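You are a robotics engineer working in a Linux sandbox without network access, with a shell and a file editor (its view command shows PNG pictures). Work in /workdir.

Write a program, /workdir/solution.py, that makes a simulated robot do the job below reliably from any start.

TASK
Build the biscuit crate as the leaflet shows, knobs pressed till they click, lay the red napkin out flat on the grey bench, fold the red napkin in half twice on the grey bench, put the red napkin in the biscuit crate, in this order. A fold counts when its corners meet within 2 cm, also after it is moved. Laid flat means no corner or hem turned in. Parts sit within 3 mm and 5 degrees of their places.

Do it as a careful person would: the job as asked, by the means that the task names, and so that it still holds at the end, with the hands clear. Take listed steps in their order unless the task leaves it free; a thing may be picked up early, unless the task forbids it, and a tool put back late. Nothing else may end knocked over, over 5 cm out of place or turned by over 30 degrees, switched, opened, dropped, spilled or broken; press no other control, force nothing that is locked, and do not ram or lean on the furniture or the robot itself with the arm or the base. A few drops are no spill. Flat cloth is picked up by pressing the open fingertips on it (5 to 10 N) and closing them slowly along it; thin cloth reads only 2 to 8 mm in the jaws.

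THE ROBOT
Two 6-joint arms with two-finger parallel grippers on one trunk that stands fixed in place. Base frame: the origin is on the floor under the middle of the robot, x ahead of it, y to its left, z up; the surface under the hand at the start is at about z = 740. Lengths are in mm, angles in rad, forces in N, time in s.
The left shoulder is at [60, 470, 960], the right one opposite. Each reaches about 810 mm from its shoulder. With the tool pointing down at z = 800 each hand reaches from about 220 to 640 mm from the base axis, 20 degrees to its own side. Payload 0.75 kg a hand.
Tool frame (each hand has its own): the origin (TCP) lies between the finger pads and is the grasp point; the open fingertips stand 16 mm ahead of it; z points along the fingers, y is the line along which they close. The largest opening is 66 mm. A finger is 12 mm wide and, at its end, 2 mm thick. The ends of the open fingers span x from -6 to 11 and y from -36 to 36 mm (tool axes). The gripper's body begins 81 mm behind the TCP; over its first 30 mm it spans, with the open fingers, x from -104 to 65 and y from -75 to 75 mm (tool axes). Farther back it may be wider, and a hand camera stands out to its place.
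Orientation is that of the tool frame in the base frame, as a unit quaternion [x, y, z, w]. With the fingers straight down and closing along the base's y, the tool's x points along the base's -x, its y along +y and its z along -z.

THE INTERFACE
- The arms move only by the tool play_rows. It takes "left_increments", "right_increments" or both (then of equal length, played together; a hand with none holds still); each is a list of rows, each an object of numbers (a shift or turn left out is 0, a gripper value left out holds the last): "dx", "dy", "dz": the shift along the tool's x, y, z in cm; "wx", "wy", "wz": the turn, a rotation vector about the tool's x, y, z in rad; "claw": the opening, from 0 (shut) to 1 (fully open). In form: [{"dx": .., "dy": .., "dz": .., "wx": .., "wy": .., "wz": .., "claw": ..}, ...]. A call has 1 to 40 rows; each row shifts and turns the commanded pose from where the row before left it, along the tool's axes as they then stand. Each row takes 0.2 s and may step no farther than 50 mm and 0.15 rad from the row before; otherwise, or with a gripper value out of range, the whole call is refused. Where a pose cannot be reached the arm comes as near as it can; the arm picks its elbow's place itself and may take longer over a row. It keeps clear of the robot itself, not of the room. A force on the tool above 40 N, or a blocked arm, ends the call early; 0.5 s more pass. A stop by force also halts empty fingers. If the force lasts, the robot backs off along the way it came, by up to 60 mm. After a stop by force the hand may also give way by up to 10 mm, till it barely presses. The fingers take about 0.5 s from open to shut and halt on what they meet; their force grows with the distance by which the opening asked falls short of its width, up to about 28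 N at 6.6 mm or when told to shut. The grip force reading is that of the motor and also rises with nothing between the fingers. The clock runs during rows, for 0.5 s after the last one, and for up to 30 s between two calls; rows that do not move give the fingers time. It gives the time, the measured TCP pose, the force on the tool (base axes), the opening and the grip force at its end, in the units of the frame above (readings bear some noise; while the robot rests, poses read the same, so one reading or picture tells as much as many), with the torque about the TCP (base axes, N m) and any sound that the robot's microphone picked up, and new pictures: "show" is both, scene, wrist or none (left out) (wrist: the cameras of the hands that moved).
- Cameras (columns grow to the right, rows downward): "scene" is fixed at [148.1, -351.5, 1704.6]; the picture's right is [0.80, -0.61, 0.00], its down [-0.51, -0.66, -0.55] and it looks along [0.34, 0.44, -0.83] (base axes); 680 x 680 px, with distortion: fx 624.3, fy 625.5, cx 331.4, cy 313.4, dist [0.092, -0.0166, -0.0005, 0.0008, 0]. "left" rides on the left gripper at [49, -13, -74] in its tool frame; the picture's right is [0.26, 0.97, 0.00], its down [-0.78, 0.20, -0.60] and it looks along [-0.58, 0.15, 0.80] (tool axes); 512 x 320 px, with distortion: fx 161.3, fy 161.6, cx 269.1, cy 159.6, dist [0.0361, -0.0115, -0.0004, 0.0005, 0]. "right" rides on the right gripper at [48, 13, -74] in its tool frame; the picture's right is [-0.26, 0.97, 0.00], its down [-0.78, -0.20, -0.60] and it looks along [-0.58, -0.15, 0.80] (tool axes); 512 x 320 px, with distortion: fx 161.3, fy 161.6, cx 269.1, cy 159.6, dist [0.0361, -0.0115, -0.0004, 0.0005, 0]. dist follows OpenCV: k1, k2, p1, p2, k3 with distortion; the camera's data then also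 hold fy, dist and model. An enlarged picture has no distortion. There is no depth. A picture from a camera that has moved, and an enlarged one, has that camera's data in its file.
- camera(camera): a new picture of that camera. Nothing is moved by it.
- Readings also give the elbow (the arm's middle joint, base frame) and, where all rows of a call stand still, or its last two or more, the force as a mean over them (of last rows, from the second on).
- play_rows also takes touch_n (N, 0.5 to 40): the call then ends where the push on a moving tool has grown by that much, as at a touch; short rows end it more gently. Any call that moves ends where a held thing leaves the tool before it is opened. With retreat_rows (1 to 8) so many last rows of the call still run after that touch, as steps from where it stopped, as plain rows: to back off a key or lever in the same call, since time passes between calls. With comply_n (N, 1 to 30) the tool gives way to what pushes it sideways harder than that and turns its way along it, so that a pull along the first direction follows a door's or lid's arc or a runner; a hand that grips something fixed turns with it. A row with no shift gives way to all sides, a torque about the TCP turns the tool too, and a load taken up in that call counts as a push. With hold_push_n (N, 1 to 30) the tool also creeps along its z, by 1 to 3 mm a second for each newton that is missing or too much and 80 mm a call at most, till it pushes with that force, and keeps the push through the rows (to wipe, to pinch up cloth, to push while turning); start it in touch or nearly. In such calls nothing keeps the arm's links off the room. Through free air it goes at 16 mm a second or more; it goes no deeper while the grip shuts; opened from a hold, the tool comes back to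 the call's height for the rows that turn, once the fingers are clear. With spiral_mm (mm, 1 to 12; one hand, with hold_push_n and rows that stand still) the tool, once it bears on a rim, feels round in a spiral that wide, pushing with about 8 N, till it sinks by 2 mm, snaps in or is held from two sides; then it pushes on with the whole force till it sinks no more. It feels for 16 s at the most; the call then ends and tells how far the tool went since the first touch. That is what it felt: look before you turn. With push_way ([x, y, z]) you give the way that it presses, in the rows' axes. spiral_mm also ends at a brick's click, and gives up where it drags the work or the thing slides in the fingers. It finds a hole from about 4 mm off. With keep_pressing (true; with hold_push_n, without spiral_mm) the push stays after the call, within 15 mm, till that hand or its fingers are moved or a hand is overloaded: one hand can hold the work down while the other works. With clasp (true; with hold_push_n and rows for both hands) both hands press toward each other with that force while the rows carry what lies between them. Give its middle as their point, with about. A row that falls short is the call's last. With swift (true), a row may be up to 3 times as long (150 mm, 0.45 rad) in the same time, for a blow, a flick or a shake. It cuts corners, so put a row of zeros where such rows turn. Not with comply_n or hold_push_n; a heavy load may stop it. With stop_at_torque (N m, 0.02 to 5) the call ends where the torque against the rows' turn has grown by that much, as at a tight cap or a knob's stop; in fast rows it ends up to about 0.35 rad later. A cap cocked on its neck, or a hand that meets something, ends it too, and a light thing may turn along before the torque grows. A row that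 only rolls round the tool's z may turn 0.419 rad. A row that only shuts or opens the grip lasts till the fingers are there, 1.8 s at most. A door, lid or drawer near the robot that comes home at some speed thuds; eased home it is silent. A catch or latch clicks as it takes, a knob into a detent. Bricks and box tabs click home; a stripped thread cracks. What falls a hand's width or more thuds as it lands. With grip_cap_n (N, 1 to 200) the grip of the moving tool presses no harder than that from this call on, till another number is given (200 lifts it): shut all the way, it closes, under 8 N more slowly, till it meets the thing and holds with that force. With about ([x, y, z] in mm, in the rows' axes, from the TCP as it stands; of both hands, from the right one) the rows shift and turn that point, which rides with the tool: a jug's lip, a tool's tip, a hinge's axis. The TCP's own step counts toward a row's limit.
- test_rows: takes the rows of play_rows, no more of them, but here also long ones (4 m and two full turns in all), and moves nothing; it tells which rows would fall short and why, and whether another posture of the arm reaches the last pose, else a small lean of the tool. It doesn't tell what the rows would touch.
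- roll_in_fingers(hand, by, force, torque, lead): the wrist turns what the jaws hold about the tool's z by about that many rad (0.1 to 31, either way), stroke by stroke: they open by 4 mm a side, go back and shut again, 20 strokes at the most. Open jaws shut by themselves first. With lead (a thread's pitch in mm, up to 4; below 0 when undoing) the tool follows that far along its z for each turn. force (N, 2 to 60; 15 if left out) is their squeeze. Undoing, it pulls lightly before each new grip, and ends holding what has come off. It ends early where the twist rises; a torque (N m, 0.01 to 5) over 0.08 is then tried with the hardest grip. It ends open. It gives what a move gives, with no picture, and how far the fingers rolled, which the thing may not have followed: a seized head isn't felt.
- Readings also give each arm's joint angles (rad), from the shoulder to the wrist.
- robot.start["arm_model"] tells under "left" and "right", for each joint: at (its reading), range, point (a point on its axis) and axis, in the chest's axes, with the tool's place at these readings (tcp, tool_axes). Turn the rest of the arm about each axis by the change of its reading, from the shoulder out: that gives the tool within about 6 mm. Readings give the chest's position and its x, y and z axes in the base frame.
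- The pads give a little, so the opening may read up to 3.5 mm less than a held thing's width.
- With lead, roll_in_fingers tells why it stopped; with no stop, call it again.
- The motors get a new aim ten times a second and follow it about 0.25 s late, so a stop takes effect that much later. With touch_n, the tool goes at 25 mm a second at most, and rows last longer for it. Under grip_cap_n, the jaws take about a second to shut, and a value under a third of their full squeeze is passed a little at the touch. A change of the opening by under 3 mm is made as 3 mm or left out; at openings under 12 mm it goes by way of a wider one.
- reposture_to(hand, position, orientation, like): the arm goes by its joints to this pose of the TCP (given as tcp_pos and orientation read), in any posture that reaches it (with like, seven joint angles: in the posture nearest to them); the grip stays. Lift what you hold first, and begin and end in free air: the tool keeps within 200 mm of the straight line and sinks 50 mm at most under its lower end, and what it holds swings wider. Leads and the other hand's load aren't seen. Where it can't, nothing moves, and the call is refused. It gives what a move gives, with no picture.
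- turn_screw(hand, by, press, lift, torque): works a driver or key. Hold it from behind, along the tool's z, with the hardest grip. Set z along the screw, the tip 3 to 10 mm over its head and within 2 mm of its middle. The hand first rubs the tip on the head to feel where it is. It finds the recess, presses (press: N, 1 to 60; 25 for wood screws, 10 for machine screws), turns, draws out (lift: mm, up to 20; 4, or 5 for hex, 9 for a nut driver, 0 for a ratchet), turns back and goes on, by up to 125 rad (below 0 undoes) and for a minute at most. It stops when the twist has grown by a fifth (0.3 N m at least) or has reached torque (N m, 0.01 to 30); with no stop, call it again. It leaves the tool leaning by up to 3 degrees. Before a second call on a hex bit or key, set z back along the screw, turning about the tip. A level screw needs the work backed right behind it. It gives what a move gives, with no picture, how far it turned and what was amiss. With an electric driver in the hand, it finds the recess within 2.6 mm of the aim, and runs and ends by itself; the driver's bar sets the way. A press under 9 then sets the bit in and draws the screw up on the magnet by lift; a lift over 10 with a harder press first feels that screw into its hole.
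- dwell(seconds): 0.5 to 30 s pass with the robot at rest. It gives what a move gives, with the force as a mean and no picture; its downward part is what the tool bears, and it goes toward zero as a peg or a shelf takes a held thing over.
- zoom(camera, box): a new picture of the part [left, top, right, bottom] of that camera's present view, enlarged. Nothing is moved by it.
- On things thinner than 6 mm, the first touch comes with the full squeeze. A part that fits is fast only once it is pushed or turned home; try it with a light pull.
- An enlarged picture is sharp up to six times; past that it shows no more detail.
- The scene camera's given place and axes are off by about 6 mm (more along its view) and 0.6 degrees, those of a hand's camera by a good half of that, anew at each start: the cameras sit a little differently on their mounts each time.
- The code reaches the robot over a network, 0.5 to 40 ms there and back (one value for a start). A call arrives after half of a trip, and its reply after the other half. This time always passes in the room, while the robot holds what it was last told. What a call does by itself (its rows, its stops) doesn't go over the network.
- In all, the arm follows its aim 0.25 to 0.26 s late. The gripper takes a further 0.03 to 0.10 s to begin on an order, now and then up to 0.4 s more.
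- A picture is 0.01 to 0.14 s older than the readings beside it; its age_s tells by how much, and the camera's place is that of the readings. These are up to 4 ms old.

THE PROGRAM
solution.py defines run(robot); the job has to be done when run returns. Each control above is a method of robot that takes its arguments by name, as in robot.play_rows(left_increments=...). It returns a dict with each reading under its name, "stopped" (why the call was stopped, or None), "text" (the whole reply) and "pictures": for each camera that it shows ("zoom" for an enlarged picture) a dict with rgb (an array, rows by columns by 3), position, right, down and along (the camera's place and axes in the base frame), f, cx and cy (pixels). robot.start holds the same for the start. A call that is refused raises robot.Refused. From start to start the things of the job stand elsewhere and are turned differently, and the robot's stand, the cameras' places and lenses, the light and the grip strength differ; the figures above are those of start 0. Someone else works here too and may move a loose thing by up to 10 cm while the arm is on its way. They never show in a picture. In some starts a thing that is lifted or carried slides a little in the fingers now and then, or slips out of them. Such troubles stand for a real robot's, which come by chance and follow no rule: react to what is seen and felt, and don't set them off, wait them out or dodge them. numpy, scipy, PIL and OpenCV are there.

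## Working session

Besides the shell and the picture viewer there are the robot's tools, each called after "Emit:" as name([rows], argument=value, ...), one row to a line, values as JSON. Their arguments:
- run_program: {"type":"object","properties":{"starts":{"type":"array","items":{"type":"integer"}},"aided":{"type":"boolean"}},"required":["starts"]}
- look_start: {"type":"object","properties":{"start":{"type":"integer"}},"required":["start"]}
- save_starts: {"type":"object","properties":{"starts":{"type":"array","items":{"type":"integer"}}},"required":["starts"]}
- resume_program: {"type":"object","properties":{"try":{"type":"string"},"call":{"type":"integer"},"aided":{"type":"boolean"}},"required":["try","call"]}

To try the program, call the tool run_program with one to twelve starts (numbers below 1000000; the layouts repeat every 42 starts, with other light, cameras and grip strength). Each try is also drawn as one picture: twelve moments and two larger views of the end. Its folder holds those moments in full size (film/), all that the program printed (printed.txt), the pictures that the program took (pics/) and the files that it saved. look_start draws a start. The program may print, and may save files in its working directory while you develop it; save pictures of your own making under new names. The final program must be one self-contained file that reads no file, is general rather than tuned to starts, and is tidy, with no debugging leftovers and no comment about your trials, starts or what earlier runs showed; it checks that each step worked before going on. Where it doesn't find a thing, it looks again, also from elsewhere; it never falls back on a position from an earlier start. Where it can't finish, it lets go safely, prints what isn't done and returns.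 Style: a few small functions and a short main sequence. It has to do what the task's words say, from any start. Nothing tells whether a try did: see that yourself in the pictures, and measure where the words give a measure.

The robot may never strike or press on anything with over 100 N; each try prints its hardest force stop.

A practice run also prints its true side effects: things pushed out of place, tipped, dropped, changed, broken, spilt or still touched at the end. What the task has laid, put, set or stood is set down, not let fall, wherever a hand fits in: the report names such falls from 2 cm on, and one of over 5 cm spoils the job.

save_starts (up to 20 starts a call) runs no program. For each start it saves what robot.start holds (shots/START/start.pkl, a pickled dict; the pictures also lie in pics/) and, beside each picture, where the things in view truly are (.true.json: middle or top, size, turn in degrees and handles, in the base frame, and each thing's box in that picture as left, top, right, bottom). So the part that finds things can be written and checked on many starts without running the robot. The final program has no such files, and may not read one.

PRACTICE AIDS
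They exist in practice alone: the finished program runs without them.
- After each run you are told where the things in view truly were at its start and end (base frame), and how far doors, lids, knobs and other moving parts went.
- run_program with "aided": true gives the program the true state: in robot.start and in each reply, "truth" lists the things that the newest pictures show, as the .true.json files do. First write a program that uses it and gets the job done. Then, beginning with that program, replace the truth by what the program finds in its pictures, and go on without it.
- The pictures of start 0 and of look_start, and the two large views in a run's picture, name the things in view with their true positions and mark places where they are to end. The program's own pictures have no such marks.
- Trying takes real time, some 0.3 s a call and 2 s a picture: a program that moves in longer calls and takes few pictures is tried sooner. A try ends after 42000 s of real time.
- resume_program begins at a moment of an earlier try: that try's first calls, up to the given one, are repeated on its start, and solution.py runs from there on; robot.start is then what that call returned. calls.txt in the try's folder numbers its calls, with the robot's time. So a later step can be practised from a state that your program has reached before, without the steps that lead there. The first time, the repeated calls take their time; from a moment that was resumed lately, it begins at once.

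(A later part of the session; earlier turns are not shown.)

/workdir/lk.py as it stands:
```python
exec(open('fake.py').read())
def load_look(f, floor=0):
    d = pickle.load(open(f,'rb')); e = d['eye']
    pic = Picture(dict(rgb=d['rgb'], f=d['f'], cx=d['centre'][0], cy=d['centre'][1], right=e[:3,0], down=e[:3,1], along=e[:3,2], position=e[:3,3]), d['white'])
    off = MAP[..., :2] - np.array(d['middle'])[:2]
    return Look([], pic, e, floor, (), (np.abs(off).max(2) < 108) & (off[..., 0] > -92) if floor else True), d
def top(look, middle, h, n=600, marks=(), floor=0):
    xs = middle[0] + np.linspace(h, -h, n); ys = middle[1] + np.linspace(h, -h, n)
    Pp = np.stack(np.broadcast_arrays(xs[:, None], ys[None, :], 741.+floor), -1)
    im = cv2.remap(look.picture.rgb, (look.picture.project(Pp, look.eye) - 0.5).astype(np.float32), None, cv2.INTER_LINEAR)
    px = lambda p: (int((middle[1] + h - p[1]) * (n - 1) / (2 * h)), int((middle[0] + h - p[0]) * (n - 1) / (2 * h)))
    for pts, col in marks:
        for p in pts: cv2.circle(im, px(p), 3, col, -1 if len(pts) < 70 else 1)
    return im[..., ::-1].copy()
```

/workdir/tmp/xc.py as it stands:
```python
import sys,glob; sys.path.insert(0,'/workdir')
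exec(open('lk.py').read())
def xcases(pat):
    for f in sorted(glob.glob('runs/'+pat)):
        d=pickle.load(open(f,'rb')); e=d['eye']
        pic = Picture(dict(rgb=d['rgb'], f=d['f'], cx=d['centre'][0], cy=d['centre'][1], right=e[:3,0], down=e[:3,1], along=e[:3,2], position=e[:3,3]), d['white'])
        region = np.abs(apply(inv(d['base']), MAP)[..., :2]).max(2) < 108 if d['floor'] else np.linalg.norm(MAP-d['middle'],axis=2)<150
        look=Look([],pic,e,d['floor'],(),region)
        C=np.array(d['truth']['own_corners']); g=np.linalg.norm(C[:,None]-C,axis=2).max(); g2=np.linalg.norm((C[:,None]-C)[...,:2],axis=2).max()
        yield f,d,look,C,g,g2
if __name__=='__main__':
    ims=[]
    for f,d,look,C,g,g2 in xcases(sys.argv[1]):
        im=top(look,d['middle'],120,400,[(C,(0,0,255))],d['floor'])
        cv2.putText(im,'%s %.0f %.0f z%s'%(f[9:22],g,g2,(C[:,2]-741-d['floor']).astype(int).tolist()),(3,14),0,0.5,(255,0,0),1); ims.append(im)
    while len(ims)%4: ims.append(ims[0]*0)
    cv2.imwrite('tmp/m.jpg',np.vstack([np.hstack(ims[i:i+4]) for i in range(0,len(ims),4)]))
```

```bash
cd /workdir && cat lib/o_fold.py; cat tmp/vf.py; cat tmp/st.py
```

```text
# ---------------------------------------------------------------- folding the napkin

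STRIP_AT = frame(MIDDLE + [5, -8, 0], turn(Z, 90))     # x points from the hems to the crease
TIP_AT = np.array([455, -115, BENCH + 1])          # where the right hand can stand upright on the folded napkin's loose corner


def in_rows(places):
    """Those middles of red squares that stand in rows and columns with the others."""
    if len(places) < 8:
        return places[:0]
    numbers, steps = grid_of(places)
    bends = places - numbers @ steps
    return places[np.linalg.norm(bends - np.median(bends, axis=0), axis=1) < 9]


def neat(look, layers):
    """Whether the napkin lies as one rectangle of the size that so many layers make, with the squares of its top layer in their rows."""
    log('NEAT', layers, 'regular', len(in_rows(look.squares(0.42))), 'whole', len(in_rows(look.squares(0.7))))
    if len(in_rows(look.squares(0.42))) < {2: 30, 4: 9}[layers]:
        return False
    corners = look.box()
    excess = np.sort(np.linalg.norm(corners - np.roll(corners, 1, axis=0), axis=1)) - SIDE / np.array([2, 2, layers / 2, layers / 2])
    log('   excess', excess)
    return np.all(excess > -6 * layers) and np.all(excess < [14, 16, 20, 26])


def corners_meet(look, leeway):
    """Whether the twice folded napkin shows its top layer's corner at the far right,
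    with no other layer standing out beyond that by more than a leeway (to the right, and ahead)."""
    places, local, fits = in_rows(look.squares(0.7)), patch(np.eye(4), 62), []
    if len(places) < 9:
        return False
    turned = wrap(heading(grid_of(places)[1][0]), 90)
    last, inside = np.r_[places[np.argmax(places @ level(turned - 45)[:2])], BENCH], -local[..., :2].min(-1)
    for twist, cut in itertools.product(range(-12, 13, 3), itertools.product((0, 1), repeat=2)):    # a hem is pale, or cuts through red squares
        dye = sample(look.dye, apply(frame(last, turn(Z, turned - 90 + twist)), local))
        beyond = local[..., :2] - (CHECK + STRIPE) / 2 - np.multiply(cut, SIDE % CHECK - STRIPE)
        pattern = cv2.GaussianBlur(weave(*np.moveaxis(np.where(cut, SIDE + beyond, -beyond), -1, 0)), (0, 0), 1)
        differs = np.sqrt(np.mean((dye - pattern)[(beyond.max(-1) < 0) & (inside < 20)] ** 2)) - 0.01 * sum(cut)
        fits.append((differs, np.percentile(beyond[(dye > 0.25) & (inside < 5)], 99.5, axis=0)))
    differs, reach = min(fits, key=lambda fit: fit[0])
    log('   CORNER differs', float(differs), 'reach', reach)
    return differs < 0.2 and np.all(reach < leeway)


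def laid_corners(cell, layers, look=None):
    """The corners of the napkin, which has to lie neatly folded."""
    cam = 'right' if look and look.eye[2, 3] < 1500 else 'scene' #D
    look = look or find_napkin(cell, (450, 0), 290)
    gaps(cell.robot, 'laid%d' % layers, layers, cam)
    if not neat(look, layers):
        raise Failed("the napkin is not neatly folded")
    return look.box()


def pinch_middle(cell, corners):
    """Pinches up a ridge across the middle of the flat napkin, with a hand at each end of it. False if the hands get no hold."""
    ends, stances = np.array([corners[2:].mean(0), corners[:2].mean(0)]), {}
    across = unit(ends[0] - ends[1])
    for arm, end in zip(cell.arms, ends):
        side = side_of(arm)
        spot = end + side * (2.3 * X - 20 * across)    # a little askew, since the inner layer gains on the outer one in the second fold
        _, stances[arm], arm.inner = footing(cell, arm, spot, heading(across) - 90, 44, [side], -side * np.arange(0.1, 0.65, 0.1))
        if stances[arm] is None:
            raise Failed("the napkin is out of reach")
        swing_over(arm, posed(stances[arm]), HOVER)
    nip(stances, 44, 2)
    gaps(cell.robot, 'pinched')
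    return got_hold(*stances)


def lay_double(cell):
    """Lifts the ridge till both halves hang side by side in front of the bench, and draws them on to it over the edge."""
    starts = {arm: stance_of(arm) for arm in cell.arms}
    span = np.linalg.norm(np.subtract(*starts.values())[:2])
    lean = lambda arm, k: tipped(side_of(arm) * Y, 0.1) + tipped(X, 0.5 * k)
    route = lambda *stops: {arm: [holding(arm, [x, side_of(arm) * span / 2, BENCH + up], 0, lean(arm, k)) for x, up, k in stops] for arm in starts}
    glide({arm: [moved(start, 140 * Z)] for arm, start in starts.items()}, 12, 0)
    glide(route((330, 200, 0), (210, 200, 0)), 16, 4)
    gaps(cell.robot, 'hung')
    glide(route((210, 110, 0), (255, 70, 0), (330, 40, 0.4), (420, 24, 1), (440, 17, 1)), 11, 2)
    gaps(cell.robot, 'down')
    peek(cell.arms, 'down')
    glide({arm: [moved(stance_of(arm), [8, 0, 3])] for arm in cell.arms}, 3, 2, 24, grip_cap_n=200)
    glide({arm: [eased(arm, moved(stance_of(arm), [22, 0, up])) for up in (18, 90)] for arm in cell.arms}, 10)
    gaps(cell.robot, 'out')


def fold_once(cell):
    if not any(pinch_middle(cell, lay_flat(cell)) for _ in range(4)):
        raise Failed("the napkin is not folded")
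    lay_double(cell)


def strip_pose(corners):
    sides = corners - np.roll(corners, 1, axis=0)
    return frame(corners.mean(0), turn(Z, wrap(heading(max(sides, key=np.linalg.norm)) + 45, 180) + 45))


def turn_strip(cell, start):
    """Turns the once folded napkin on the bench till one of its ends is toward the robot and its crease is on the left."""
    poses = [nudged(start, np.repeat([min(2 * k, 1), k], 3) * gap(start, STRIP_AT)) @ np.diag([1, 1 + 0.02 * k, 1, 1]) for k in np.linspace(0, 1, 11)]
    slide({arm: [eased(arm, np.r_[apply(T, spot)[:2], BENCH + 3, tipped(side_of(arm) * Y, 0.28), yaw + heading(T[:, 0])]) for T in poses]
           for arm, spot, yaw in ((cell.left, (30, 120, 0), -45), (cell.right, (0, -110, 0), -90))})


def turn_over(cell, corners):
    """Takes the near end of the once folded napkin with both hands, and lays it on the far end. False if the hands get no hold."""
    inward, across = heading(corners[1:3].mean(0) - corners.mean(0)), unit(corners[3] - corners[0])
    ends = {cell.left: corners[[3, 2]] - 18 * across, cell.right: corners[:2] + 50 * across}
    if not scoop(cell, {arm: (end[0], inward) for arm, end in ends.items()}, 48, 2, {arm: -side_of(arm) for arm in ends},
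                 {arm: -side_of(arm) * np.arange(0.3, 0.65, 0.1) for arm in ends}) or not got_hold(*ends):
        return False
    gaps(cell.robot, 'scooped')
    route = lambda *stops: {arm: [holding(arm, far + along * level(inward) + up * Z, inward, tipped(side_of(arm) * Y, 0.3)) for along, up in stops]
                            for arm, (_, far) in ends.items()}
    glide(route((-280, 45), (-235, 85), (-172, 105), (-116, 75), (-92, 52)), 10, 2)
    gaps(cell.robot, 'apex')
    for arm, end in ends.items():    # the napkin has crept while it was taken up
        edge = look_with(cell, arm, end[1], 60).edge(end[1], inward + 180)
        log('   far edge', end[1], edge)
        end[1] = end[1] - 10 * level(inward) if edge is None else edge
    glide(route((-60, 35), (-41, 20)), 10, 2)
    gaps(cell.robot, 'down')
    peek(ends, 'down')
    roll_out(cell.arms, inward, 34, 44)
    gaps(cell.robot, 'out')
    return True


def fold_again(cell):
    for _ in range(7):
        corners = laid_corners(cell, 2)
        log('strip', deg(gap(STRIP_AT, strip_pose(corners))))
        if np.any(np.abs(gap(STRIP_AT, strip_pose(corners))[[0, 1, 5]]) > [10, 20, 0.09]):
            turn_strip(cell, strip_pose(corners))
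        elif turn_over(cell, corners):
            return
    raise Failed("the napkin is not folded twice")


def loose_corner(corners):
    """The place where the twice folded napkin's four corners meet, and the heading from there into the cloth."""
    tip = max(corners, key=lambda corner: corner @ level(-70))
    return tip, heading(corners.mean(0) - tip)


def draw_near(arm, corners, by):
    """Slides the folded napkin over the bench by its leading corner."""
    lead = max(corners, key=lambda corner: corner @ by)
    spot = lead + 42 * unit(corners.mean(0) - lead) + 3 * Z
    slide({arm: [holding(arm, spot + k * by, heading(lead - arm.shoulder) + 90 * arm.inner) for k in np.linspace(0, 1, 5)]}, 4)


def pat(arm, tip, inward, clear=115):
    """Presses the folded napkin's loose corner flat, step by step out to its tip."""
    at = lambda back, up=0: holding(arm, tip + back * level(inward) + (2 + up) * Z, inward)
    swing_over(arm, posed(at(30)), BENCH + clear)
    glide({arm: [at(30, 40)]}, 14, 0, 0)
    come_near({arm: at(42)}, 0)
    for back in (28, 15):
        touch({arm: at(back)})
        bear([arm], 15)
        lift_off([arm], 5)
    back_off([arm], clear)
    gaps(arm.robot, 'patted', cam='right')


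def press_fold(cell):
    """Draws the folded napkin to where the right hand can stand upright on it, and presses its corners together."""
    look = find_napkin(cell, MIDDLE, 290)
    corners = laid_corners(cell, 4, look)
    if not corners_meet(look, (19, 19)):
        raise Failed("the napkin's corners do not meet")
    for _ in range(3):
        if np.linalg.norm(TIP_AT - loose_corner(corners)[0]) > 50:
            draw_near(cell.right, corners, TIP_AT - loose_corner(corners)[0])
            corners = laid_corners(cell, 4)
    pat(cell.right, *loose_corner(corners))


# ---------------------------------------------------------------- putting the napkin in

CRATE_ASIDE = frame([378, -402, BENCH], turn(Z, -3))
CRATE_AHEAD = frame([640, -366, BENCH])
LANE = 368.0                             # how far ahead the folded napkin is slid to the bench's end
OVERHANG = 40.0                          # how far its corner stands out there


def find_bench_end(cell):
    """Notes where the grey bench gives way to the wooden floor on the right."""
    cell.bench_end, ys = -np.inf, MAP[:, 0, 1]
    for y in (-510, -470, -560):
        look = look_over(cell, cell.right, (LANE, y), 170)
        seen = look.free & (np.abs(MAP[..., 0] - LANE) < 70)
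        warmth = np.ma.array(look.warmth, mask=~seen).mean(1).filled(np.nan)
        drop = np.nan_to_num(np.convolve(warmth, np.repeat([-1, 0, 1], [6, 1, 6]) / 6, "same")) * (ys < -460)
        log('BENCH END', ys[drop.argmax()], float(drop.max()))
        if drop.max() > 0.15:
            cell.bench_end = ys[drop.argmax()]
            return
    raise Failed("the bench's end is not to be seen")


def hang_over(cell):
    """Slides the folded napkin, loose corner first, till that stands out over the bench's end. Gives that corner."""
    arm, corners = cell.right, laid_corners(cell, 4)
    for _ in range(7):
        tip, inward = loose_corner(corners)
        log('TRACE hang over', tip, inward)
        if tip[1] < cell.bench_end - OVERHANG + 5 and abs(tip[0] - LANE) < 25 and abs(inward - 90) < 15:
            return tip
        goal = [LANE, max(tip[1] - 260, cell.bench_end - OVERHANG), tip[2]]
        ways = zip(np.linspace(tip, goal, 7), np.interp(range(7), [0, 3], [inward, 90]))
        slide({arm: [holding(arm, point + (OVERHANG + 16) * level(way) + 3 * Z, way) for point, way in ways]}, 6)
        corners = laid_corners(cell, 4, look_over(cell, arm, goal + 100 * Y))
    raise Failed("the folded napkin does not come to the bench's end")


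def take_by_faces(cell, tip):
    """Shuts the right hand on the overhanging corner from above and below, and lifts the napkin by it. False if it gets no hold."""
    arm, inward, brink = cell.right, 80, np.array([tip[0], cell.bench_end, BENCH])
    at = lambda along, up, lean=1.3: np.r_[brink + along * level(inward) + up * Z, tipped(-level(inward), lean), inward - 90]
    swing_over(arm, posed(at(-68, 0)), BENCH + 90)
    glide({arm: [at(-68, -5)]}, 14, 0, OPENING)
    arm.settle()
    glide({arm: [at(-50, -5), at(-34, -8), at(2, -8)]}, 6, 1)    # the lowest layer droops
    peek([arm], 'round', 60)
    widths = np.arange(60, 11, -8)
    play({arm: [posed(at(0.1 * width - 4, 4 - 0.18 * width)) for width in widths]}, widths, grip_cap_n=200)
    gaps(cell.robot, 'loose', cam='right')
    glide({arm: [at(0, 7, 1), at(6, 11, 0.55), at(15, 17, 0.1), at(24, 22, -0.35)]}, 5, 1)    # bent up while loose, the layers hang evenly
    gaps(cell.robot, 'curled', cam='right')
    peek([arm], 'curled')
    set_jaws([arm], 0.5)
    log('TRACE shut', arm.width, arm.squeeze)
    peek([arm], 'shut')
    gaps(cell.robot, 'shut', cam='right')
    if arm.width < 1.2:
        glide({arm: [at(-68, 0), at(-68, 90)]}, 10, 0, OPENING)
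        return False
    glide({arm: [at(45, 85, 0.1), eased(arm, at(110, 190, 0.1))]})
    back_off([arm], 345)
    return True


def put_in(cell):
    """Lays the folded napkin down from one corner of the crate toward the opposite one."""
    arm = cell.right
    inward = lambda: heading(cell.base.T[:, 0]) + 135
    route = lambda *stops: {arm: [holding(arm, cell.base.T[:3, 3] + along * level(inward()) + (FLOOR + up) * Z, inward()) for along, up in stops]}
    move_crate(cell, arm, CRATE_AHEAD, 13)
    find_bench_end(cell)
    checkpoint(cell, 'ahead')
    if not any(take_by_faces(cell, hang_over(cell)) for _ in range(3)):
        raise Failed("the folded napkin is not taken up")
    gaps(cell.robot, 'hang')
    watch_from(cell, 100)
    find_crate(cell)
    glide(route((70, 337), (85, 232)), 14, 3)
    checkpoint(cell, 'over')
    glide(route((85, 198), (58, 146), (20, 96), (-18, 50), (-44, 24), (-56, 14)), 8, 2)
    gaps(cell.robot, 'laid', cam='right')
    peek([arm], 'laid', 70)
    roll_out([arm], inward() + 180, 12, 30, 180)
    park(cell.left)


def look_in_crate(cell):
    back_off([cell.right], 180)
    return look_over(cell, cell.right, cell.base.T[:3, 3], 140, FLOOR + 3)


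def tidy_in_crate(cell):
    """Presses down the corners by which the napkin was held, and checks that it is still neatly folded."""
    arm, look = cell.right, look_in_crate(cell)
    gaps(cell.robot, 'in', 4, 'right')
    if look.area > 0.15 * SIDE ** 2:
        neat(look, 4) #D
        tip = apply(cell.base.T, np.clip(apply(inv(cell.base.T), look.box()[1]), -84, 84)) + FLOOR * Z
        pat(arm, tip, heading(cell.base.T[:, 0]) + 135, 180)
        look = look_in_crate(cell)
        gaps(cell.robot, 'stroked', 4, 'right')
    corners_meet(look, 0) #D
    if not (neat(look, 4) and corners_meet(look, (10.5, 11))):
        raise Failed("the napkin is not seen to lie neatly folded in the crate")


def start_over(cell):
    """Fetches the napkin back, out of the crate or from the bench's end, and moves the crate aside again."""
    for _ in range(8 * (cell.base.T[0, 3] > CRATE_ASIDE[0, 3] + 40)):
        look, floor = look_in_crate(cell), FLOOR + 2
        if look.area < 0.03 * SIDE ** 2:
            look, floor = find_napkin(cell, (430, -250)), 0
            if look.points[:, 1].min() > -235:
                break
        cell.room_over = relief(cell.things)
        arm = pluck_up(cell, look, floor)
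        if arm:
            back_off([arm], 200)
            trail(arm, (330, 150), (500, -100))
            let_go(arm)
    move_crate(cell, cell.right, CRATE_ASIDE, 13)
import sys,glob,re; sys.path.insert(0,'/workdir')
argv=sys.argv; sys.argv=sys.argv[:1]
__name__='x'; exec(open('tmp/xc.py').read()); exec(open('tmp/ic.py').read())
def feats(look):
    places=look.squares(0.42)
    if len(places)<8: return 'few',np.zeros((250,250,3),np.uint8)
    numbers,steps=grid_of(places); bends=places-numbers@steps
    off=np.linalg.norm(bends-np.median(bends,0),axis=1); regular=len(np.unique(numbers[off<9],axis=0))
    corners=look.box(); ex=np.sort(np.linalg.norm(corners-np.roll(corners,1,axis=0),axis=1))-SIDE/2
    places=look.squares(0.7)
    if len(places)<5: return 'few',np.zeros((250,250,3),np.uint8)
    h=wrap(heading(steps[0]),90)
    c=places[np.argmax(places@level(h-45)[:2])]
    local=patch(np.eye(4),62); res=[]
    for twist in range(-12,13,3):
        T=frame([*c,741],turn(Z,h-90+twist)); dye=sample(look.dye,apply(T,local))
        for ends in itertools.product((25.25,32.25),repeat=2):
            uv=[np.where(e<30,e-local[...,i],SIDE-e+local[...,i]) for i,e in enumerate(ends)]
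            pat=cv2.GaussianBlur(weave(*uv),(0,0),1.0); beyond=local[...,:2]-ends
            w=(beyond.max(-1)<0)&(local[...,:2].min(-1)>-20)
            res.append((np.sqrt(((dye-pat)[w]**2).mean())-0.0015*(sum(ends)-50.5),ends,beyond,dye,twist))
    d,ends,beyond,dye,twist=min(res,key=lambda r:r[0])
    near=(dye>0.25)&(local[...,:2].min(-1)>-5)
    reach=np.percentile(beyond[near],99.5,axis=0)
    im=cv2.cvtColor(cv2.resize(np.uint8(255*dye),(250,250),interpolation=cv2.INTER_NEAREST),8)
    cv2.rectangle(im,(0,0),tuple(int(125+e*2.01) for e in ends),(0,0,255),1)
    return 'n %d reg %d bend %s box %s differs %.2f ends %s tw %d reach %s'%(len(places),regular,np.sort(off)[-4:].round(),ex.round(),d,np.round(ends),twist,reach.round()),im
rows=[]
if argv[1]!='-':
  for f,d,look,C,g,g2 in xcases(argv[1]):
    t,im=feats(look); rows.append((g,'%s %2.0f %2.0f %s'%(f[9:22],g,g2,t),im))
if len(argv)>2:
  last=None
  for d,tag,f,C,g in cases(argv[2].split(','),argv[3].split(',')):
    n=int(f[-13:-9]); skip=tag=='laid4' and last and last[0]==d and n-last[1]<110; last=d,n
    if skip: continue
    look,dd=load_look(f,FLOOR+3 if tag in("in","stroked") else 0); t,im=feats(look)
    rows.append((g,'%s %s %s %2.0f %2.0f %s'%(d,tag[:2],f[-13:-9],g,np.linalg.norm((C[:,None]-C)[...,:2],axis=2).max(),t),im))
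rows.sort(key=lambda r:r[0]); ims=[]
for i,r in enumerate(rows):
    print(i,r[1]); cv2.putText(r[2],'%d: %.0f'%(i,r[0]),(3,240),0,0.6,(0,255,255),1); ims.append(r[2])
while len(ims)%6: ims.append(ims[0]*0)
cv2.imwrite('tmp/m.jpg',np.vstack([np.hstack(ims[i:i+6]) for i in range(0,len(ims),6)]))
import re,numpy as np,sys,glob
get=lambda l: np.array(eval(re.search(r'(\[\[.*\]\])',l).group(1)),float)
mx=lambda C: np.linalg.norm(C[:,None]-C,axis=-1).max()
for d in sorted(sum((glob.glob('runs/%s_*/'%a) for a in sys.argv[1].split(',')),[])):
    L=[l for l in open(d+'log.txt').read().split('\n') if 'NAP' in l or 'RETRY' in l or 'STOWED' in l]
    for i,l in enumerate(L):
        if 'NAP apex' in l:
            a=max(j for j in range(i) if 'NAP laid2' in L[j]); C=get(L[a]); o=np.argsort(C[:,0])
            s='%s %s near %2.0f far %2.0f |'%(d[5:-1].replace('start',''),l[:4],mx(C[o[:2]]),mx(C[o[2:]])); last=''
            for m in L[i+2:]:
                if 'NAP round' in m: break
                if 'NAP' not in m: s+=' '+m.split('napkin')[-1][-22:]; break
                t=m.split('NAP')[1].split()[0]
                if t in ('out','laid4','patted','shut','hang','laid','in','stroked'): s+=' %s%.0f'%({'laid4':'','laid':'ld'}.get(t,t[:2]),mx(get(m)))
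            print(s)
```

```bash
cd /workdir && grep -n -E 'NAP' runs/168_start117/log.txt | awk '{print}' | cut -c1-170 | sed -n '4,60p'; cat runs/168_start117/printed.txt | tail -5
```

```text
358: 885 #759    NAP aside [[544, -311, 760], [603, -188, 741], [665, -317, 741], [652, -410, 741]] 0.25 823.00
384: 926 #784    NAP round [[544, -311, 760], [603, -188, 741], [665, -317, 741], [652, -410, 741]] 0.25 823.00
395: 964 #800    NAP hung [[264, 146, 1071], [362, 170, 841], [370, 152, 888], [358, 124, 1210]] 0.09 1210.00
396: 974 #803    NAP kite [[520, -244, 741], [456, 39, 743], [472, 24, 741], [580, -230, 854]] 0.24 876.00
407:1018 #825    NAP hung [[326, -206, 783], [308, -108, 908], [294, -148, 1168], [376, -167, 924]] 0.09 1199.00
408:1027 #828    NAP kite [[439, -146, 744], [412, 81, 748], [550, 208, 857], [546, -46, 741]] 0.35 872.00
420:1066 #848    NAP hang2 [[427, 171, 17], [317, 222, 10], [140, 87, 70], [197, 233, 1]] 0.29 76.00
Not done: a knob is on its peg but was not heard to click.
Not done: the napkin is not to be seen.
```

```bash
cd /workdir && python3 tmp/st.py 168; python3 tmp/st2.py 168; python3 tmp/vf.py - '168_*' stroked; cat tmp/ic.py tmp/st2.py
```

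```text
168_105 1175 near 31 far 20 | ou39 39 40 pa23 23 26 29 sh22 ha24 ld22 in32 pa22 st22 1379 #964 STOWED
168_105 1836 near  3 far  8 | ou25 25 25 25 24 pa19 19 20 22 sh22 ha22 ld18 in22 pa18 st18 ly folded in the crate
168_107 1378 near 12 far  3 | ou58 58 's corners do not meet
168_107 1928 near 27 far 20 | ou31 31 29 22 pa29 29 30 30 sh32 ha105 ld54 in56 pa56 st56 ly folded in the crate
168_109 1214 near  1 far  9 | ou36 36 's corners do not meet
168_109 2250 near 15 far 32 | ou31 31 31 pa32 32 31 32 sh29 ha31 ld31 in38 pa33 st33 2457 #1587 STOWED
168_111 2430 near  9 far 15 | ou17 17 16 pa14 14 13 34 sh33 ha33 ld32 in26 pa20 st20 2629 #1610 STOWED
168_112 2029 near  7 far  7 | ou22 22 23 23 23 pa23 23 25 25 sh24 ha24 ld26 in28 pa26 st26 2272 #1622 STOWED
168_118 1362 near  8 far 17 | ou39 39 38 38 pa31 31 31 31 sh34 ha34 ld33 in31 pa30 st30 1584 #1087 STOWED
168_118 2240 near  5 far  4 | ou21 21 21 pa17 17 17 38 sh36 ha37 ld37 in26 pa26 st26 2439 #1584 STOWED
168_119 1176 near 16 far 18 | ou44 44 's corners do not meet
168_119 1844 near 11 far  6 | ou24 24 24 24 pa22 22 22 33 sh21 ha21 ld18 in18 pa15 st15 ly folded in the crate
168_122 1739 near  4 far  8 | ou16 16 17 17 pa16 16 14 31 sh29 ha29 ld28 in25 pa24 st24 1964 #1335 STOWED
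168_124 1469 near  8 far  5 | ou9 9 9 10 9 pa10 10 9 25 sh22 ha22 ld23 in22 pa21 st21 ly folded in the crate
168_124 2550 near 11 far  4 | ou23 23 23 pa17 17 17 19 sh13 ha12 ld12 in13 pa13 st13 2784 #1789 STOWED
168_125 1242 near 12 far 26 | ou25 25 26 26 25 pa26 26 25 35 34 sh27 ha26 ld26 in30 pa29 st29 ly folded in the crate
168_125 2333 near 21 far  6 | ou21 21 21 pa19 19 18 21 sh19 ha20 ld18 in31 pa44 st44 ly folded in the crate
168_105    9  18  18  11 | 11  17  20  10 |  9  17 | -6   4   2 | -8   6  36 | 39 | -6   9   2 | -2  -6  17 | 23
168_105   -7   3  -4  -1 | -7   3  -3  -1 | -7   5 | -2  -8  12 |-12  -8  14 | 25 | -5  -6   4 |-16  -1   6 | 19
168_107   -2  -1  -9   1 | -3  -1 -11  -5 | -3  -3 |-12  10  28 |-46  28  18 | 58
168_107   10  15  23   2 | 12  16  22   2 | 12  20 | -3  -6   0 | -9  -2  24 | 31 |  2 -14   0 | -2 -14  16 | 29
168_109    2   1  -0  -1 |  2   2  -1   0 |  2  -1 |  6   2  14 |-17   2  30 | 36
168_109   12  30   2  -4 |  9  31   6 -11 |  9  30 | -4   0  12 |-14   0   5 | 31 |  0   0   8 |-14   3   3 | 32
168_111    2  -1   9  -3 |  2   0   9  -2 |  3   0 |  6  10  10 |  8   5  12 | 17 | 10   4   6 |  8   2   6 | 14
168_112   -6   0  -1   3 | -7   1   0   2 | -6   0 | 13  -1  12 | -7  -5  18 | 22 | 14 -12   6 | -6  -4  16 | 23
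168_118   -1  17   1   1 |  1  17   1   1 | -1  12 |  0 -15   8 |-26 -13  24 | 39 |  0 -15   4 |-13 -16  18 | 31
168_118    3   2   5   1 |  3   3   5   0 |  3   2 | -2  -1  16 |  0  -1  20 | 21 |  2  -2  12 |  4  -4  16 | 17
168_119  -10  12  -8  17 | -9  15  -7  14 | -9  14 | 20  10   2 |-18  -2  18 | 44
168_119    1   2   7   3 |  1   3   6   2 |  0   3 | 14  18   0 |  1   8  18 | 24 | 21   3  -0 | 13  -1  10 | 22
168_122   -1   2   4   2 | -1   3   4   2 | -2   0 |  8   9   8 | -1  15   6 | 16 | 10   3   4 |  6  14   4 | 16
168_124    3  -1   2   1 |  3   0   3   1 |  3   0 | -2   3   2 | -4   7   4 |  9 | -0   4   2 | -2   8   4 | 10
168_124   -2   3  11   3 | -3   3  11   3 | -5   1 | -6  12  16 | -6   8  20 | 23 |  4  11  12 | -1   4  10 | 17
168_125   11  24  11  -1 | 13  22  12  -2 | 14  21 | 13   4   0 |  8   4   4 | 25 | 12  -4   1 |  9  -0   2 | 26
168_125    4   3  15  -1 |  5   4  16  -2 |  5   3 | 10   6   1 |  8  14  11 | 21 | 11   3   1 | 12   9   6 | 19
[ 1.6  7.6  5.1  2.   1.9  8.2  5.5  0.8  1.6  7.3  3.1  3.2  8.3 -8.4  3.9 16.6 28.3  5.3 -1.1  4.5 -0.4 -0.4  9.3 21.3]
[ 6.1  9.5  8.5  4.9  6.4  9.2  8.7  5.3  6.5  9.5  8.6  7.9  7.4 13.3  9.4  8.8 11.6  7.5  7.9  3.9  9.1  7.9  5.6  6.2]
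0 168_start124 st 1788 13  9 n 13 reg 14 bend [ 5.  6. 12. 15.] box [-7. -0.  6. 11.] differs 0.11 ends [32. 32.] tw 6 reach [2. 5.]
1 168_start119 st 1350 15 15 n 13 reg 10 bend [11. 11. 13. 15.] box [-29.   3.   3.  11.] differs 0.15 ends [25. 25.] tw 0 reach [2. 2.]
2 168_start105 st 1359 18 17 n 17 reg 20 bend [6. 7. 7. 7.] box [1. 4. 4. 5.] differs 0.28 ends [25. 25.] tw 0 reach [  2. -13.]
3 168_start111 st 1609 20 19 n 15 reg 16 bend [11. 13. 15. 15.] box [-15.   7.   7.   8.] differs 0.12 ends [32. 32.] tw 9 reach [4. 8.]
4 168_start124 st 1207 21 21 n 11 reg 11 bend [4. 6. 7. 9.] box [-25.  -5.   9.  12.] differs 0.12 ends [32. 32.] tw 6 reach [1. 1.]
5 168_start105 st 0963 22 21 n 11 reg 11 bend [ 6.  7.  9. 12.] box [-42. -10.  -4.   9.] differs 0.13 ends [25. 25.] tw 9 reach [-1.  0.]
6 168_start122 st 1334 24 22 n 13 reg 16 bend [ 8.  8. 10. 14.] box [-22.   6.  10.  13.] differs 0.14 ends [32. 32.] tw 6 reach [ 2. 10.]
7 168_start112 st 1621 26 22 n 15 reg 15 bend [ 4.  5.  8. 10.] box [11. 13. 14. 19.] differs 0.17 ends [25. 32.] tw 3 reach [9. 7.]
8 168_start118 st 1583 26 23 n 16 reg 18 bend [3. 3. 4. 7.] box [1. 5. 8. 8.] differs 0.13 ends [32. 32.] tw -3 reach [-1.  4.]
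9 168_start125 st 1077 29 29 n 15 reg 15 bend [7. 7. 8. 9.] box [-29.  -0.   1.  16.] differs 0.12 ends [25. 25.] tw 3 reach [9. 3.]
10 168_start118 st 1086 30 26 n 15 reg 15 bend [ 5.  6. 18. 20.] box [-4.  5.  7. 13.] differs 0.42 ends [32. 25.] tw -9 reach [ 11. -13.]
11 168_start109 st 1586 33 33 n 15 reg 15 bend [ 7.  9.  9. 14.] box [-12.  -6.   3.   3.] differs 0.15 ends [25. 32.] tw -3 reach [-1.  7.]
12 168_start125 st 1650 44 36 n 14 reg 14 bend [ 7.  8. 12. 18.] box [-13.   6.  10.  13.] differs 0.21 ends [32. 25.] tw -3 reach [-1. 15.]
13 168_start107 st 1421 56 56 n 14 reg 16 bend [5. 6. 7. 7.] box [-6. -0.  6. 10.] differs 0.24 ends [25. 25.] tw 9 reach [-13.  36.]
exec(open('lk.py').read())
import re,sys,glob
def cases(pats,tags):
    num=lambda f:int(re.search(r'[pvh](\d{4})_',f).group(1))
    for d in sorted(sum((glob.glob('runs/%s/'%p) for p in pats),[])):
        for l in open(d+'log.txt'):
            m=re.search(r'#(\d+)\s+NAP (\S+) (\[\[.*\]\])',l)
            if m and m.group(2) in tags:
                f=max((f for f in glob.glob(d+'v*_look.pkl') if num(f)<int(m.group(1))),key=num)
                C=np.array(eval(m.group(3)),float); yield d[5:-1],m.group(2),f,C,np.linalg.norm(C[:,None]-C,axis=-1).max()
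if __name__=='__main__' and len(sys.argv)>2:
    ims=[]
    for d,tag,f,C,g in cases(sys.argv[1].split(','),sys.argv[2].split(',')):
        floor=FLOOR+3 if tag in('in','stroked') else 0
        look,dd=load_look(f,floor)
        im=top(look,look.points.mean(0),118,330,[(C[[i]],c) for i,c in zip(np.argsort(C[:,2]),[(0,0,0),(0,0,255),(0,200,0),(255,255,0)])],floor)
        cv2.putText(im,'%s %s %d'%(d,f[-13:-9],g),(3,14),0,0.5,(255,0,0),1); ims.append(im)
    while len(ims)%5: ims.append(ims[0]*0)
    cv2.imwrite('tmp/m.jpg',np.vstack([np.hstack(ims[i:i+5]) for i in range(0,len(ims),5)]))
import re,numpy as np,sys,glob
np.set_printoptions(precision=1,suppress=True,linewidth=200)
get=lambda l: np.array(eval(re.search(r'(\[\[.*\]\])',l).group(1)),float)
mx=lambda C: np.linalg.norm(C[:,None]-C,axis=-1).max()
R=[]
for d in sorted(sum((glob.glob('runs/%s_*/'%a) for a in sys.argv[1].split(',')),[])):
    L=[l for l in open(d+'log.txt').read().split('\n') if 'NAP' in l]
    for i,l in enumerate(L):
        if 'NAP apex' in l and i+2<len(L):
            a=max(j for j in range(i) if 'NAP laid2' in L[j]); C=get(L[a])
            p=max((j for j in range(i) if 'NAP pinched' in L[j]),default=None)
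            if p is None: continue
            F=get(L[p]); bottom=F[:,0]>F[:,0].mean(); far=C[:,0]>C[:,0].mean()
            try: o=[np.flatnonzero((far==f)&(bottom==b))[0] for f,b in ((1,1),(1,0),(0,0),(0,1))]
            except IndexError: continue
            C1=get(next(m for m in L[p:] if 'NAP laid2' in m))[o]
            C=C[o]; E=get(L[i+2])[o]; Pt=None
            for m in L[i+2:]:
                if 'NAP round' in m: break
                if 'patted' in m: Pt=get(m)[o]; break
            if mx(E)>60: continue
            rel=lambda E: np.r_[(E[1]-E[0])[:2],E[2]-E[:2].mean(0),E[3]-E[:2].mean(0)]
            f1=np.r_[(C1[1]-C1[0])[:2],(C1[2]-C1[3])[:2]]
            row=np.r_[-f1[1],f1[0],-f1[3],f1[2],(C[1]-C[0])[:2],(C[2]-C[3])[:2],rel(E),mx(E),rel(Pt)[2:] if Pt is not None else [np.nan]*6,mx(Pt) if Pt is not None else np.nan]
            R.append(row); print(d[5:-1].replace('start','').ljust(8),' '.join(('|' if k in (4,8,10,13,16,17,20,23) else '')+'%3.0f'%v for k,v in enumerate(row) if v==v))
R=np.array(R); print(np.nanmean(R,0)); print(np.nanstd(R,0)); np.save('tmp/R.npy',R)
```

```bash
cd /workdir && for s in 111 118 122 124 119; do echo == $s; grep -E 'NAP|hang over|BENCH END|TRACE shut' runs/168_start$s/log.txt | awk '/BENCH END/{p=1} p{print} /stroked/{p=0}' | cut -c1-140; done; python3 tmp/st.py 160,161,162,163,164,165,166,167 | grep sh
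```

```text
== 111
2508 #1533 BENCH END -584.50 0.27
2511 #1537    NAP laid4 [[440, -146, 748], [442, -143, 748], [434, -148, 742], [431, -147, 741]] 0.26 760.00
2511 #1537 TRACE hang over [ 439.8 -157.3  741. ] 117.22
2535 #1550    NAP laid4 [[375, -407, 748], [378, -405, 748], [369, -406, 742], [367, -404, 741]] 0.26 760.00
2535 #1550 TRACE hang over [ 370.8 -416.   741. ] 91.93
2555 #1562    NAP laid4 [[374, -613, 747], [377, -611, 747], [368, -612, 741], [368, -593, 720]] 0.25 760.00
2555 #1562 TRACE hang over [ 364.6 -623.9  741. ] 88.51
2566 #1570    NAP loose [[374, -612, 751], [377, -611, 751], [368, -612, 745], [367, -590, 741]] 0.25 760.00
2572 #1572    NAP curled [[381, -540, 797], [385, -545, 791], [375, -551, 793], [371, -560, 772]] 0.23 797.00
2572 #1574 TRACE shut 2.90 28.10
2572 #1576    NAP shut [[381, -543, 799], [385, -546, 796], [376, -549, 793], [372, -556, 770]] 0.24 799.00
2578 #1579    NAP hang [[390, -473, 1123], [395, -474, 1120], [386, -475, 1115], [384, -473, 1091]] 0.09 1123.00
2595 #1584    NAP laid [[665, -399, 799], [670, -397, 798], [669, -404, 792], [675, -404, 769]] 0.22 799.00
2604 #1593    NAP in [[704, -434, 775], [707, -429, 773], [707, -438, 767], [701, -429, 750]] 0.24 781.00
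2626 #1605    NAP patted [[712, -438, 760], [715, -432, 762], [712, -440, 756], [699, -426, 751]] 0.24 779.00
2629 #1610    NAP stroked [[712, -438, 760], [715, -432, 762], [712, -440, 756], [699, -426, 751]] 0.24 779.00
== 118
1456 #1010 BENCH END -578.50 0.35
1459 #1014    NAP laid4 [[477, -124, 745], [478, -103, 742], [476, -115, 741], [464, -125, 759]] 0.27 765.00
1459 #1014 TRACE hang over [ 483.1 -126.9  741. ] 118.00
1484 #1027    NAP laid4 [[361, -383, 745], [372, -365, 742], [365, -375, 741], [349, -378, 759]] 0.27 764.00
1484 #1027 TRACE hang over [ 364.6 -387.1  741. ] 89.21
1505 #1039    NAP laid4 [[365, -611, 744], [376, -593, 742], [370, -603, 740], [353, -606, 759]] 0.27 764.00
1505 #1039 TRACE hang over [ 369.3 -618.2  741. ] 89.40
1516 #1047    NAP loose [[366, -611, 743], [376, -593, 742], [370, -603, 741], [355, -610, 754]] 0.27 764.00
1521 #1049    NAP curled [[371, -551, 799], [380, -558, 778], [375, -556, 783], [359, -535, 794]] 0.25 799.00
1527 #1051 TRACE shut 3.40 4.90
1527 #1053    NAP shut [[373, -547, 798], [383, -554, 777], [378, -553, 782], [366, -537, 801]] 0.24 801.00
1533 #1056    NAP hang [[385, -477, 1120], [395, -475, 1099], [390, -476, 1103], [375, -470, 1126]] 0.11 1126.00
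1550 #1061    NAP laid [[662, -412, 794], [674, -402, 779], [671, -404, 782], [648, -414, 796]] 0.23 796.00
1559 #1070    NAP in [[705, -448, 754], [704, -429, 754], [707, -437, 753], [691, -450, 772]] 0.25 777.00
1581 #1082    NAP patted [[710, -450, 752], [708, -432, 752], [710, -439, 751], [698, -456, 766]] 0.25 777.00
1584 #1087    NAP stroked [[710, -450, 752], [708, -432, 752], [710, -439, 751], [698, -456, 766]] 0.25 777.00
2318 #1507 BENCH END -578.50 0.34
2321 #1511    NAP laid4 [[431, -151, 757], [429, -149, 754], [429, -147, 742], [425, -148, 741]] 0.26 762.00
2321 #1511 TRACE hang over [ 438.  -153.8  741. ] 116.06
2345 #1524    NAP laid4 [[364, -410, 757], [362, -408, 754], [364, -405, 742], [360, -405, 741]] 0.26 762.00
2345 #1524 TRACE hang over [ 370.6 -413.6  741. ] 91.10
2365 #1536    NAP laid4 [[358, -610, 756], [357, -607, 752], [358, -604, 738], [357, -591, 723]] 0.26 762.00
2365 #1536 TRACE hang over [ 360.4 -615.9  741. ] 86.74
2376 #1544    NAP loose [[358, -610, 756], [357, -607, 752], [358, -604, 741], [357, -588, 737]] 0.26 762.00
2381 #1546    NAP curled [[371, -539, 795], [371, -544, 791], [367, -556, 787], [361, -560, 768]] 0.24 795.00
2382 #1548 TRACE shut 2.90 33.20
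2382 #1550    NAP shut [[372, -542, 798], [372, -546, 793], [368, -550, 784], [362, -556, 766]] 0.23 798.00
2388 #1553    NAP hang [[381, -474, 1123], [382, -475, 1117], [378, -475, 1107], [374, -473, 1087]] 0.09 1123.00
2405 #1558    NAP laid [[661, -401, 800], [665, -402, 794], [667, -405, 785], [672, -407, 765]] 0.21 800.00
2414 #1567    NAP in [[703, -442, 767], [702, -440, 765], [706, -436, 753], [692, -425, 751]] 0.24 778.00
2436 #1579    NAP patted [[711, -456, 763], [711, -453, 761], [712, -450, 752], [697, -438, 750]] 0.25 770.00
2439 #1584    NAP stroked [[711, -456, 763], [711, -453, 761], [712, -450, 752], [697, -438, 750]] 0.25 770.00
== 122
1836 #1258 BENCH END -586.00 0.33
1839 #1262    NAP laid4 [[412, -110, 745], [417, -121, 746], [405, -123, 742], [408, -125, 741]] 0.27 756.00
1839 #1262 TRACE hang over [ 410.4 -135.4  741. ] 102.06
1863 #1275    NAP laid4 [[376, -373, 746], [380, -383, 747], [368, -382, 742], [370, -385, 741]] 0.27 756.00
1863 #1275 TRACE hang over [ 371.9 -395.6  741. ] 91.02
1885 #1287    NAP laid4 [[375, -601, 745], [379, -611, 746], [367, -609, 737], [370, -598, 719]] 0.27 756.00
1885 #1287 TRACE hang over [ 366.6 -621.9  741. ] 88.87
1897 #1295    NAP loose [[375, -602, 745], [379, -612, 745], [367, -611, 742], [368, -593, 739]] 0.27 756.00
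1902 #1297    NAP curled [[386, -541, 789], [390, -538, 794], [376, -550, 795], [375, -556, 776]] 0.25 795.00
1907 #1299 TRACE shut 3.80 4.30
1907 #1301    NAP shut [[387, -544, 791], [391, -542, 797], [378, -544, 793], [377, -553, 774]] 0.24 797.00
1913 #1304    NAP hang [[397, -472, 1117], [400, -474, 1123], [387, -473, 1118], [388, -473, 1097]] 0.08 1123.00
1930 #1309    NAP laid [[668, -392, 790], [670, -389, 797], [664, -399, 791], [671, -399, 771]] 0.20 797.00
1939 #1318    NAP in [[698, -435, 769], [711, -432, 774], [707, -436, 768], [703, -430, 750]] 0.23 787.00
1961 #1330    NAP patted [[708, -444, 758], [718, -442, 759], [711, -444, 753], [699, -430, 750]] 0.24 781.00
1964 #1335    NAP stroked [[708, -444, 758], [718, -442, 759], [711, -444, 753], [699, -430, 750]] 0.24 781.00
== 124
1612 #1129 BENCH END -581.50 0.33
1620 #1135    NAP laid4 [[468, -101, 746], [470, -105, 745], [472, -110, 744], [469, -109, 741]] 0.27 755.00
1620 #1135 TRACE hang over [ 466.  -115.9  741. ] 103.79
1644 #1148    NAP laid4 [[374, -362, 746], [376, -366, 745], [376, -371, 744], [375, -369, 741]] 0.27 755.00
1644 #1148 TRACE hang over [ 370.9 -372.3  741. ] 89.64
1666 #1160    NAP laid4 [[376, -609, 740], [378, -611, 734], [379, -616, 730], [377, -600, 717]] 0.27 755.00
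1666 #1160 TRACE hang over [ 369.3 -621.3  741. ] 89.14
1677 #1168    NAP loose [[376, -609, 746], [378, -613, 743], [378, -618, 742], [376, -598, 738]] 0.27 755.00
1682 #1170    NAP curled [[385, -539, 790], [388, -550, 797], [390, -553, 798], [384, -558, 777]] 0.24 798.00
1683 #1172 TRACE shut 3.00 24.60
1683 #1174    NAP shut [[386, -544, 794], [390, -545, 796], [392, -546, 796], [386, -554, 776]] 0.24 796.00
1689 #1177    NAP hang [[397, -475, 1118], [400, -476, 1119], [402, -478, 1119], [398, -476, 1097]] 0.09 1119.00
1706 #1182    NAP laid [[673, -399, 792], [675, -397, 795], [677, -396, 796], [683, -399, 774]] 0.20 796.00
1716 #1191    NAP in [[715, -437, 767], [721, -437, 764], [725, -431, 766], [718, -424, 750]] 0.22 780.00
1737 #1203    NAP patted [[732, -452, 753], [737, -449, 753], [741, -444, 754], [724, -433, 750]] 0.23 785.00
1741 #1208    NAP stroked [[732, -452, 753], [737, -449, 753], [741, -444, 754], [724, -433, 750]] 0.23 785.00
2648 #1706 BENCH END -581.50 0.33
2660 #1716    NAP laid4 [[436, -146, 751], [439, -151, 741], [435, -149, 742], [441, -139, 753]] 0.25 760.00
2660 #1716 TRACE hang over [ 445.7 -153.2  741. ] 125.48
2684 #1729    NAP laid4 [[367, -400, 751], [367, -406, 741], [364, -401, 742], [375, -397, 753]] 0.26 761.00
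2684 #1729 TRACE hang over [ 366.3 -412.3  741. ] 87.70
2704 #1741    NAP laid4 [[371, -608, 751], [370, -612, 736], [368, -608, 738], [379, -605, 751]] 0.26 761.00
2704 #1741 TRACE hang over [ 371.8 -619.1  741. ] 90.19
2716 #1749    NAP loose [[371, -609, 749], [370, -613, 742], [368, -609, 742], [380, -606, 751]] 0.26 761.00
2721 #1751    NAP curled [[377, -536, 793], [380, -551, 792], [377, -551, 791], [388, -542, 788]] 0.24 793.00
2726 #1753 TRACE shut 3.50 4.40
2726 #1755    NAP shut [[382, -539, 798], [382, -548, 792], [378, -548, 790], [390, -543, 793]] 0.23 798.00
2732 #1758    NAP hang [[392, -472, 1124], [393, -477, 1114], [389, -476, 1114], [400, -473, 1119]] 0.10 1124.00
2749 #1763    NAP laid [[664, -400, 794], [669, -403, 785], [667, -405, 784], [671, -396, 791]] 0.19 802.00
2759 #1772    NAP in [[713, -447, 762], [719, -441, 752], [714, -440, 752], [718, -437, 763]] 0.23 790.00
2780 #1784    NAP patted [[726, -456, 763], [729, -450, 752], [725, -450, 752], [729, -447, 763]] 0.25 784.00
2784 #1789    NAP stroked [[726, -456, 763], [729, -450, 752], [725, -450, 752], [729, -447, 763]] 0.25 784.00
== 119
1939 #1274 BENCH END -581.50 0.33
1942 #1278    NAP laid4 [[407, -117, 742], [427, -115, 741], [419, -119, 751], [405, -119, 741]] 0.25 762.00
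1942 #1278 TRACE hang over [ 417.  -129.6  741. ] 98.59
1967 #1291    NAP laid4 [[362, -374, 742], [382, -374, 741], [373, -377, 752], [360, -375, 741]] 0.25 762.00
1967 #1291 TRACE hang over [ 369.7 -386.8  741. ] 90.63
1988 #1303    NAP laid4 [[360, -606, 736], [379, -607, 737], [371, -611, 751], [358, -598, 724]] 0.25 762.00
1988 #1303 TRACE hang over [ 363.2 -618.2  741. ] 89.21
1999 #1311    NAP loose [[360, -604, 754], [378, -608, 748], [372, -609, 758], [358, -599, 743]] 0.25 762.00
2004 #1313    NAP curled [[368, -551, 791], [386, -555, 793], [379, -538, 797], [366, -553, 789]] 0.23 797.00
2010 #1315 TRACE shut 3.60 6.00
2010 #1317    NAP shut [[370, -547, 790], [388, -551, 794], [380, -543, 799], [368, -549, 787]] 0.23 799.00
2016 #1320    NAP hang [[379, -471, 1112], [397, -476, 1116], [389, -471, 1124], [378, -471, 1108]] 0.09 1124.00
2033 #1325    NAP laid [[671, -405, 783], [681, -395, 793], [672, -398, 796], [672, -406, 782]] 0.20 796.00
2042 #1334    NAP in [[706, -437, 758], [712, -426, 756], [706, -434, 769], [707, -437, 751]] 0.23 782.00
2064 #1346    NAP patted [[711, -440, 753], [720, -428, 751], [713, -439, 759], [712, -439, 751]] 0.23 780.00
2067 #1351    NAP stroked [[711, -440, 753], [720, -428, 751], [713, -439, 759], [712, -439, 751]] 0.23 780.00
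165_48 2454 near  7 far  6 | ou24 24 23 21 pa19 19 18 19 19 sh21 ha23 ld25 in20 pa19 st19 2697 #1683 STOWED
165_50 1622 near 12 far 14 | ou13 13 13 12 13 pa14 14 13 14 sh13 ha13 ld13 in23 pa19 st19 1887 #1279 STOWED
165_57 1281 near 12 far  1 | ou18 18 18 pa16 16 16 19 sh13 ha13 ld12 in17 pa16 st16 1488 #1087 STOWED
165_57 1915 near  4 far  3 | ou18 18 18 pa6 6 7 17 sh12 ha12 ld13 in16 pa13 st13 2123 #1469 STOWED
165_60 1257 near  7 far  3 | ou22 22 22 pa24 24 25 24 24 sh26 ha27 ld25 in23 pa22 st22 1485 #1032 STOWED
165_64 1545 near 25 far 12 | ou19 19 18 pa17 17 17 29 sh29 ha29 ld29 in28 pa22 st22 1767 #1197 STOWED
165_66 1205 near  2 far  1 | ou15 15 16 pa15 15 14 15 sh15 ha16 ld14 in10 pa12 st12 1437 #1039 STOWED
165_72 1399 near  6 far  9 | ou19 19 20 pa16 16 16 33 sh19 ha18 ld19 in28 pa20 st20 1625 #1126 STOWED
165_72 2194 near 20 far  3 | ou24 24 25 pa21 21 21 22 sh23 ha23 ld25 in36 pa26 st26 2419 #1578 STOWED
166_100 1798 near  3 far 12 | ou21 21 21 pa21 21 19 19 20 sh20 ha20 ld19 in21 pa20 st20 ly folded in the crate
166_104 1621 near  3 far  4 | ou23 23 24 pa16 16 16 17 sh13 ha14 ld12 in15 pa17 st17 ly folded in the crate
166_84 1105 near  4 far  9 | ou25 25 26 30 pa20 20 21 20 sh17 ha18 ld16 in28 pa20 st20 ly folded in the crate
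166_84 2405 near  2 far 15 | ou26 26 30 pa26 26 27 27 sh25 ha26 ld28 in32 pa30 st30 ly folded in the crate
166_85 1362 near  6 far  5 | ou27 27 27 pa17 17 18 29 sh21 ha21 ld21 in28 pa17 st17 ly folded in the crate
166_85 2168 near  9 far 11 | ou26 26 26 pa17 17 17 32 sh13 ha13 ld14 in31 pa30 st30 ly folded in the crate
166_86 1534 near 13 far  9 | ou16 16 15 15 pa12 12 13 19 sh11 ha12 ld12 in16 pa17 st17 1770 #1223 STOWED
166_91 1466 near  9 far  4 | ou40 40 39 39 39 pa38 38 37 38 sh40 ha39 ld37 in34 pa33 st33 ly folded in the crate
166_96 1902 near  3 far  7 | ou15 15 16 15 pa15 15 15 15 16 sh13 ha14 ld13 in25 pa23 st23 ly folded in the crate
166_96 2718 near  8 far  4 | ou18 18 18 pa15 15 15 27 sh11 ha12 ld11 in20 pa16 st16 ly folded in the crate
```

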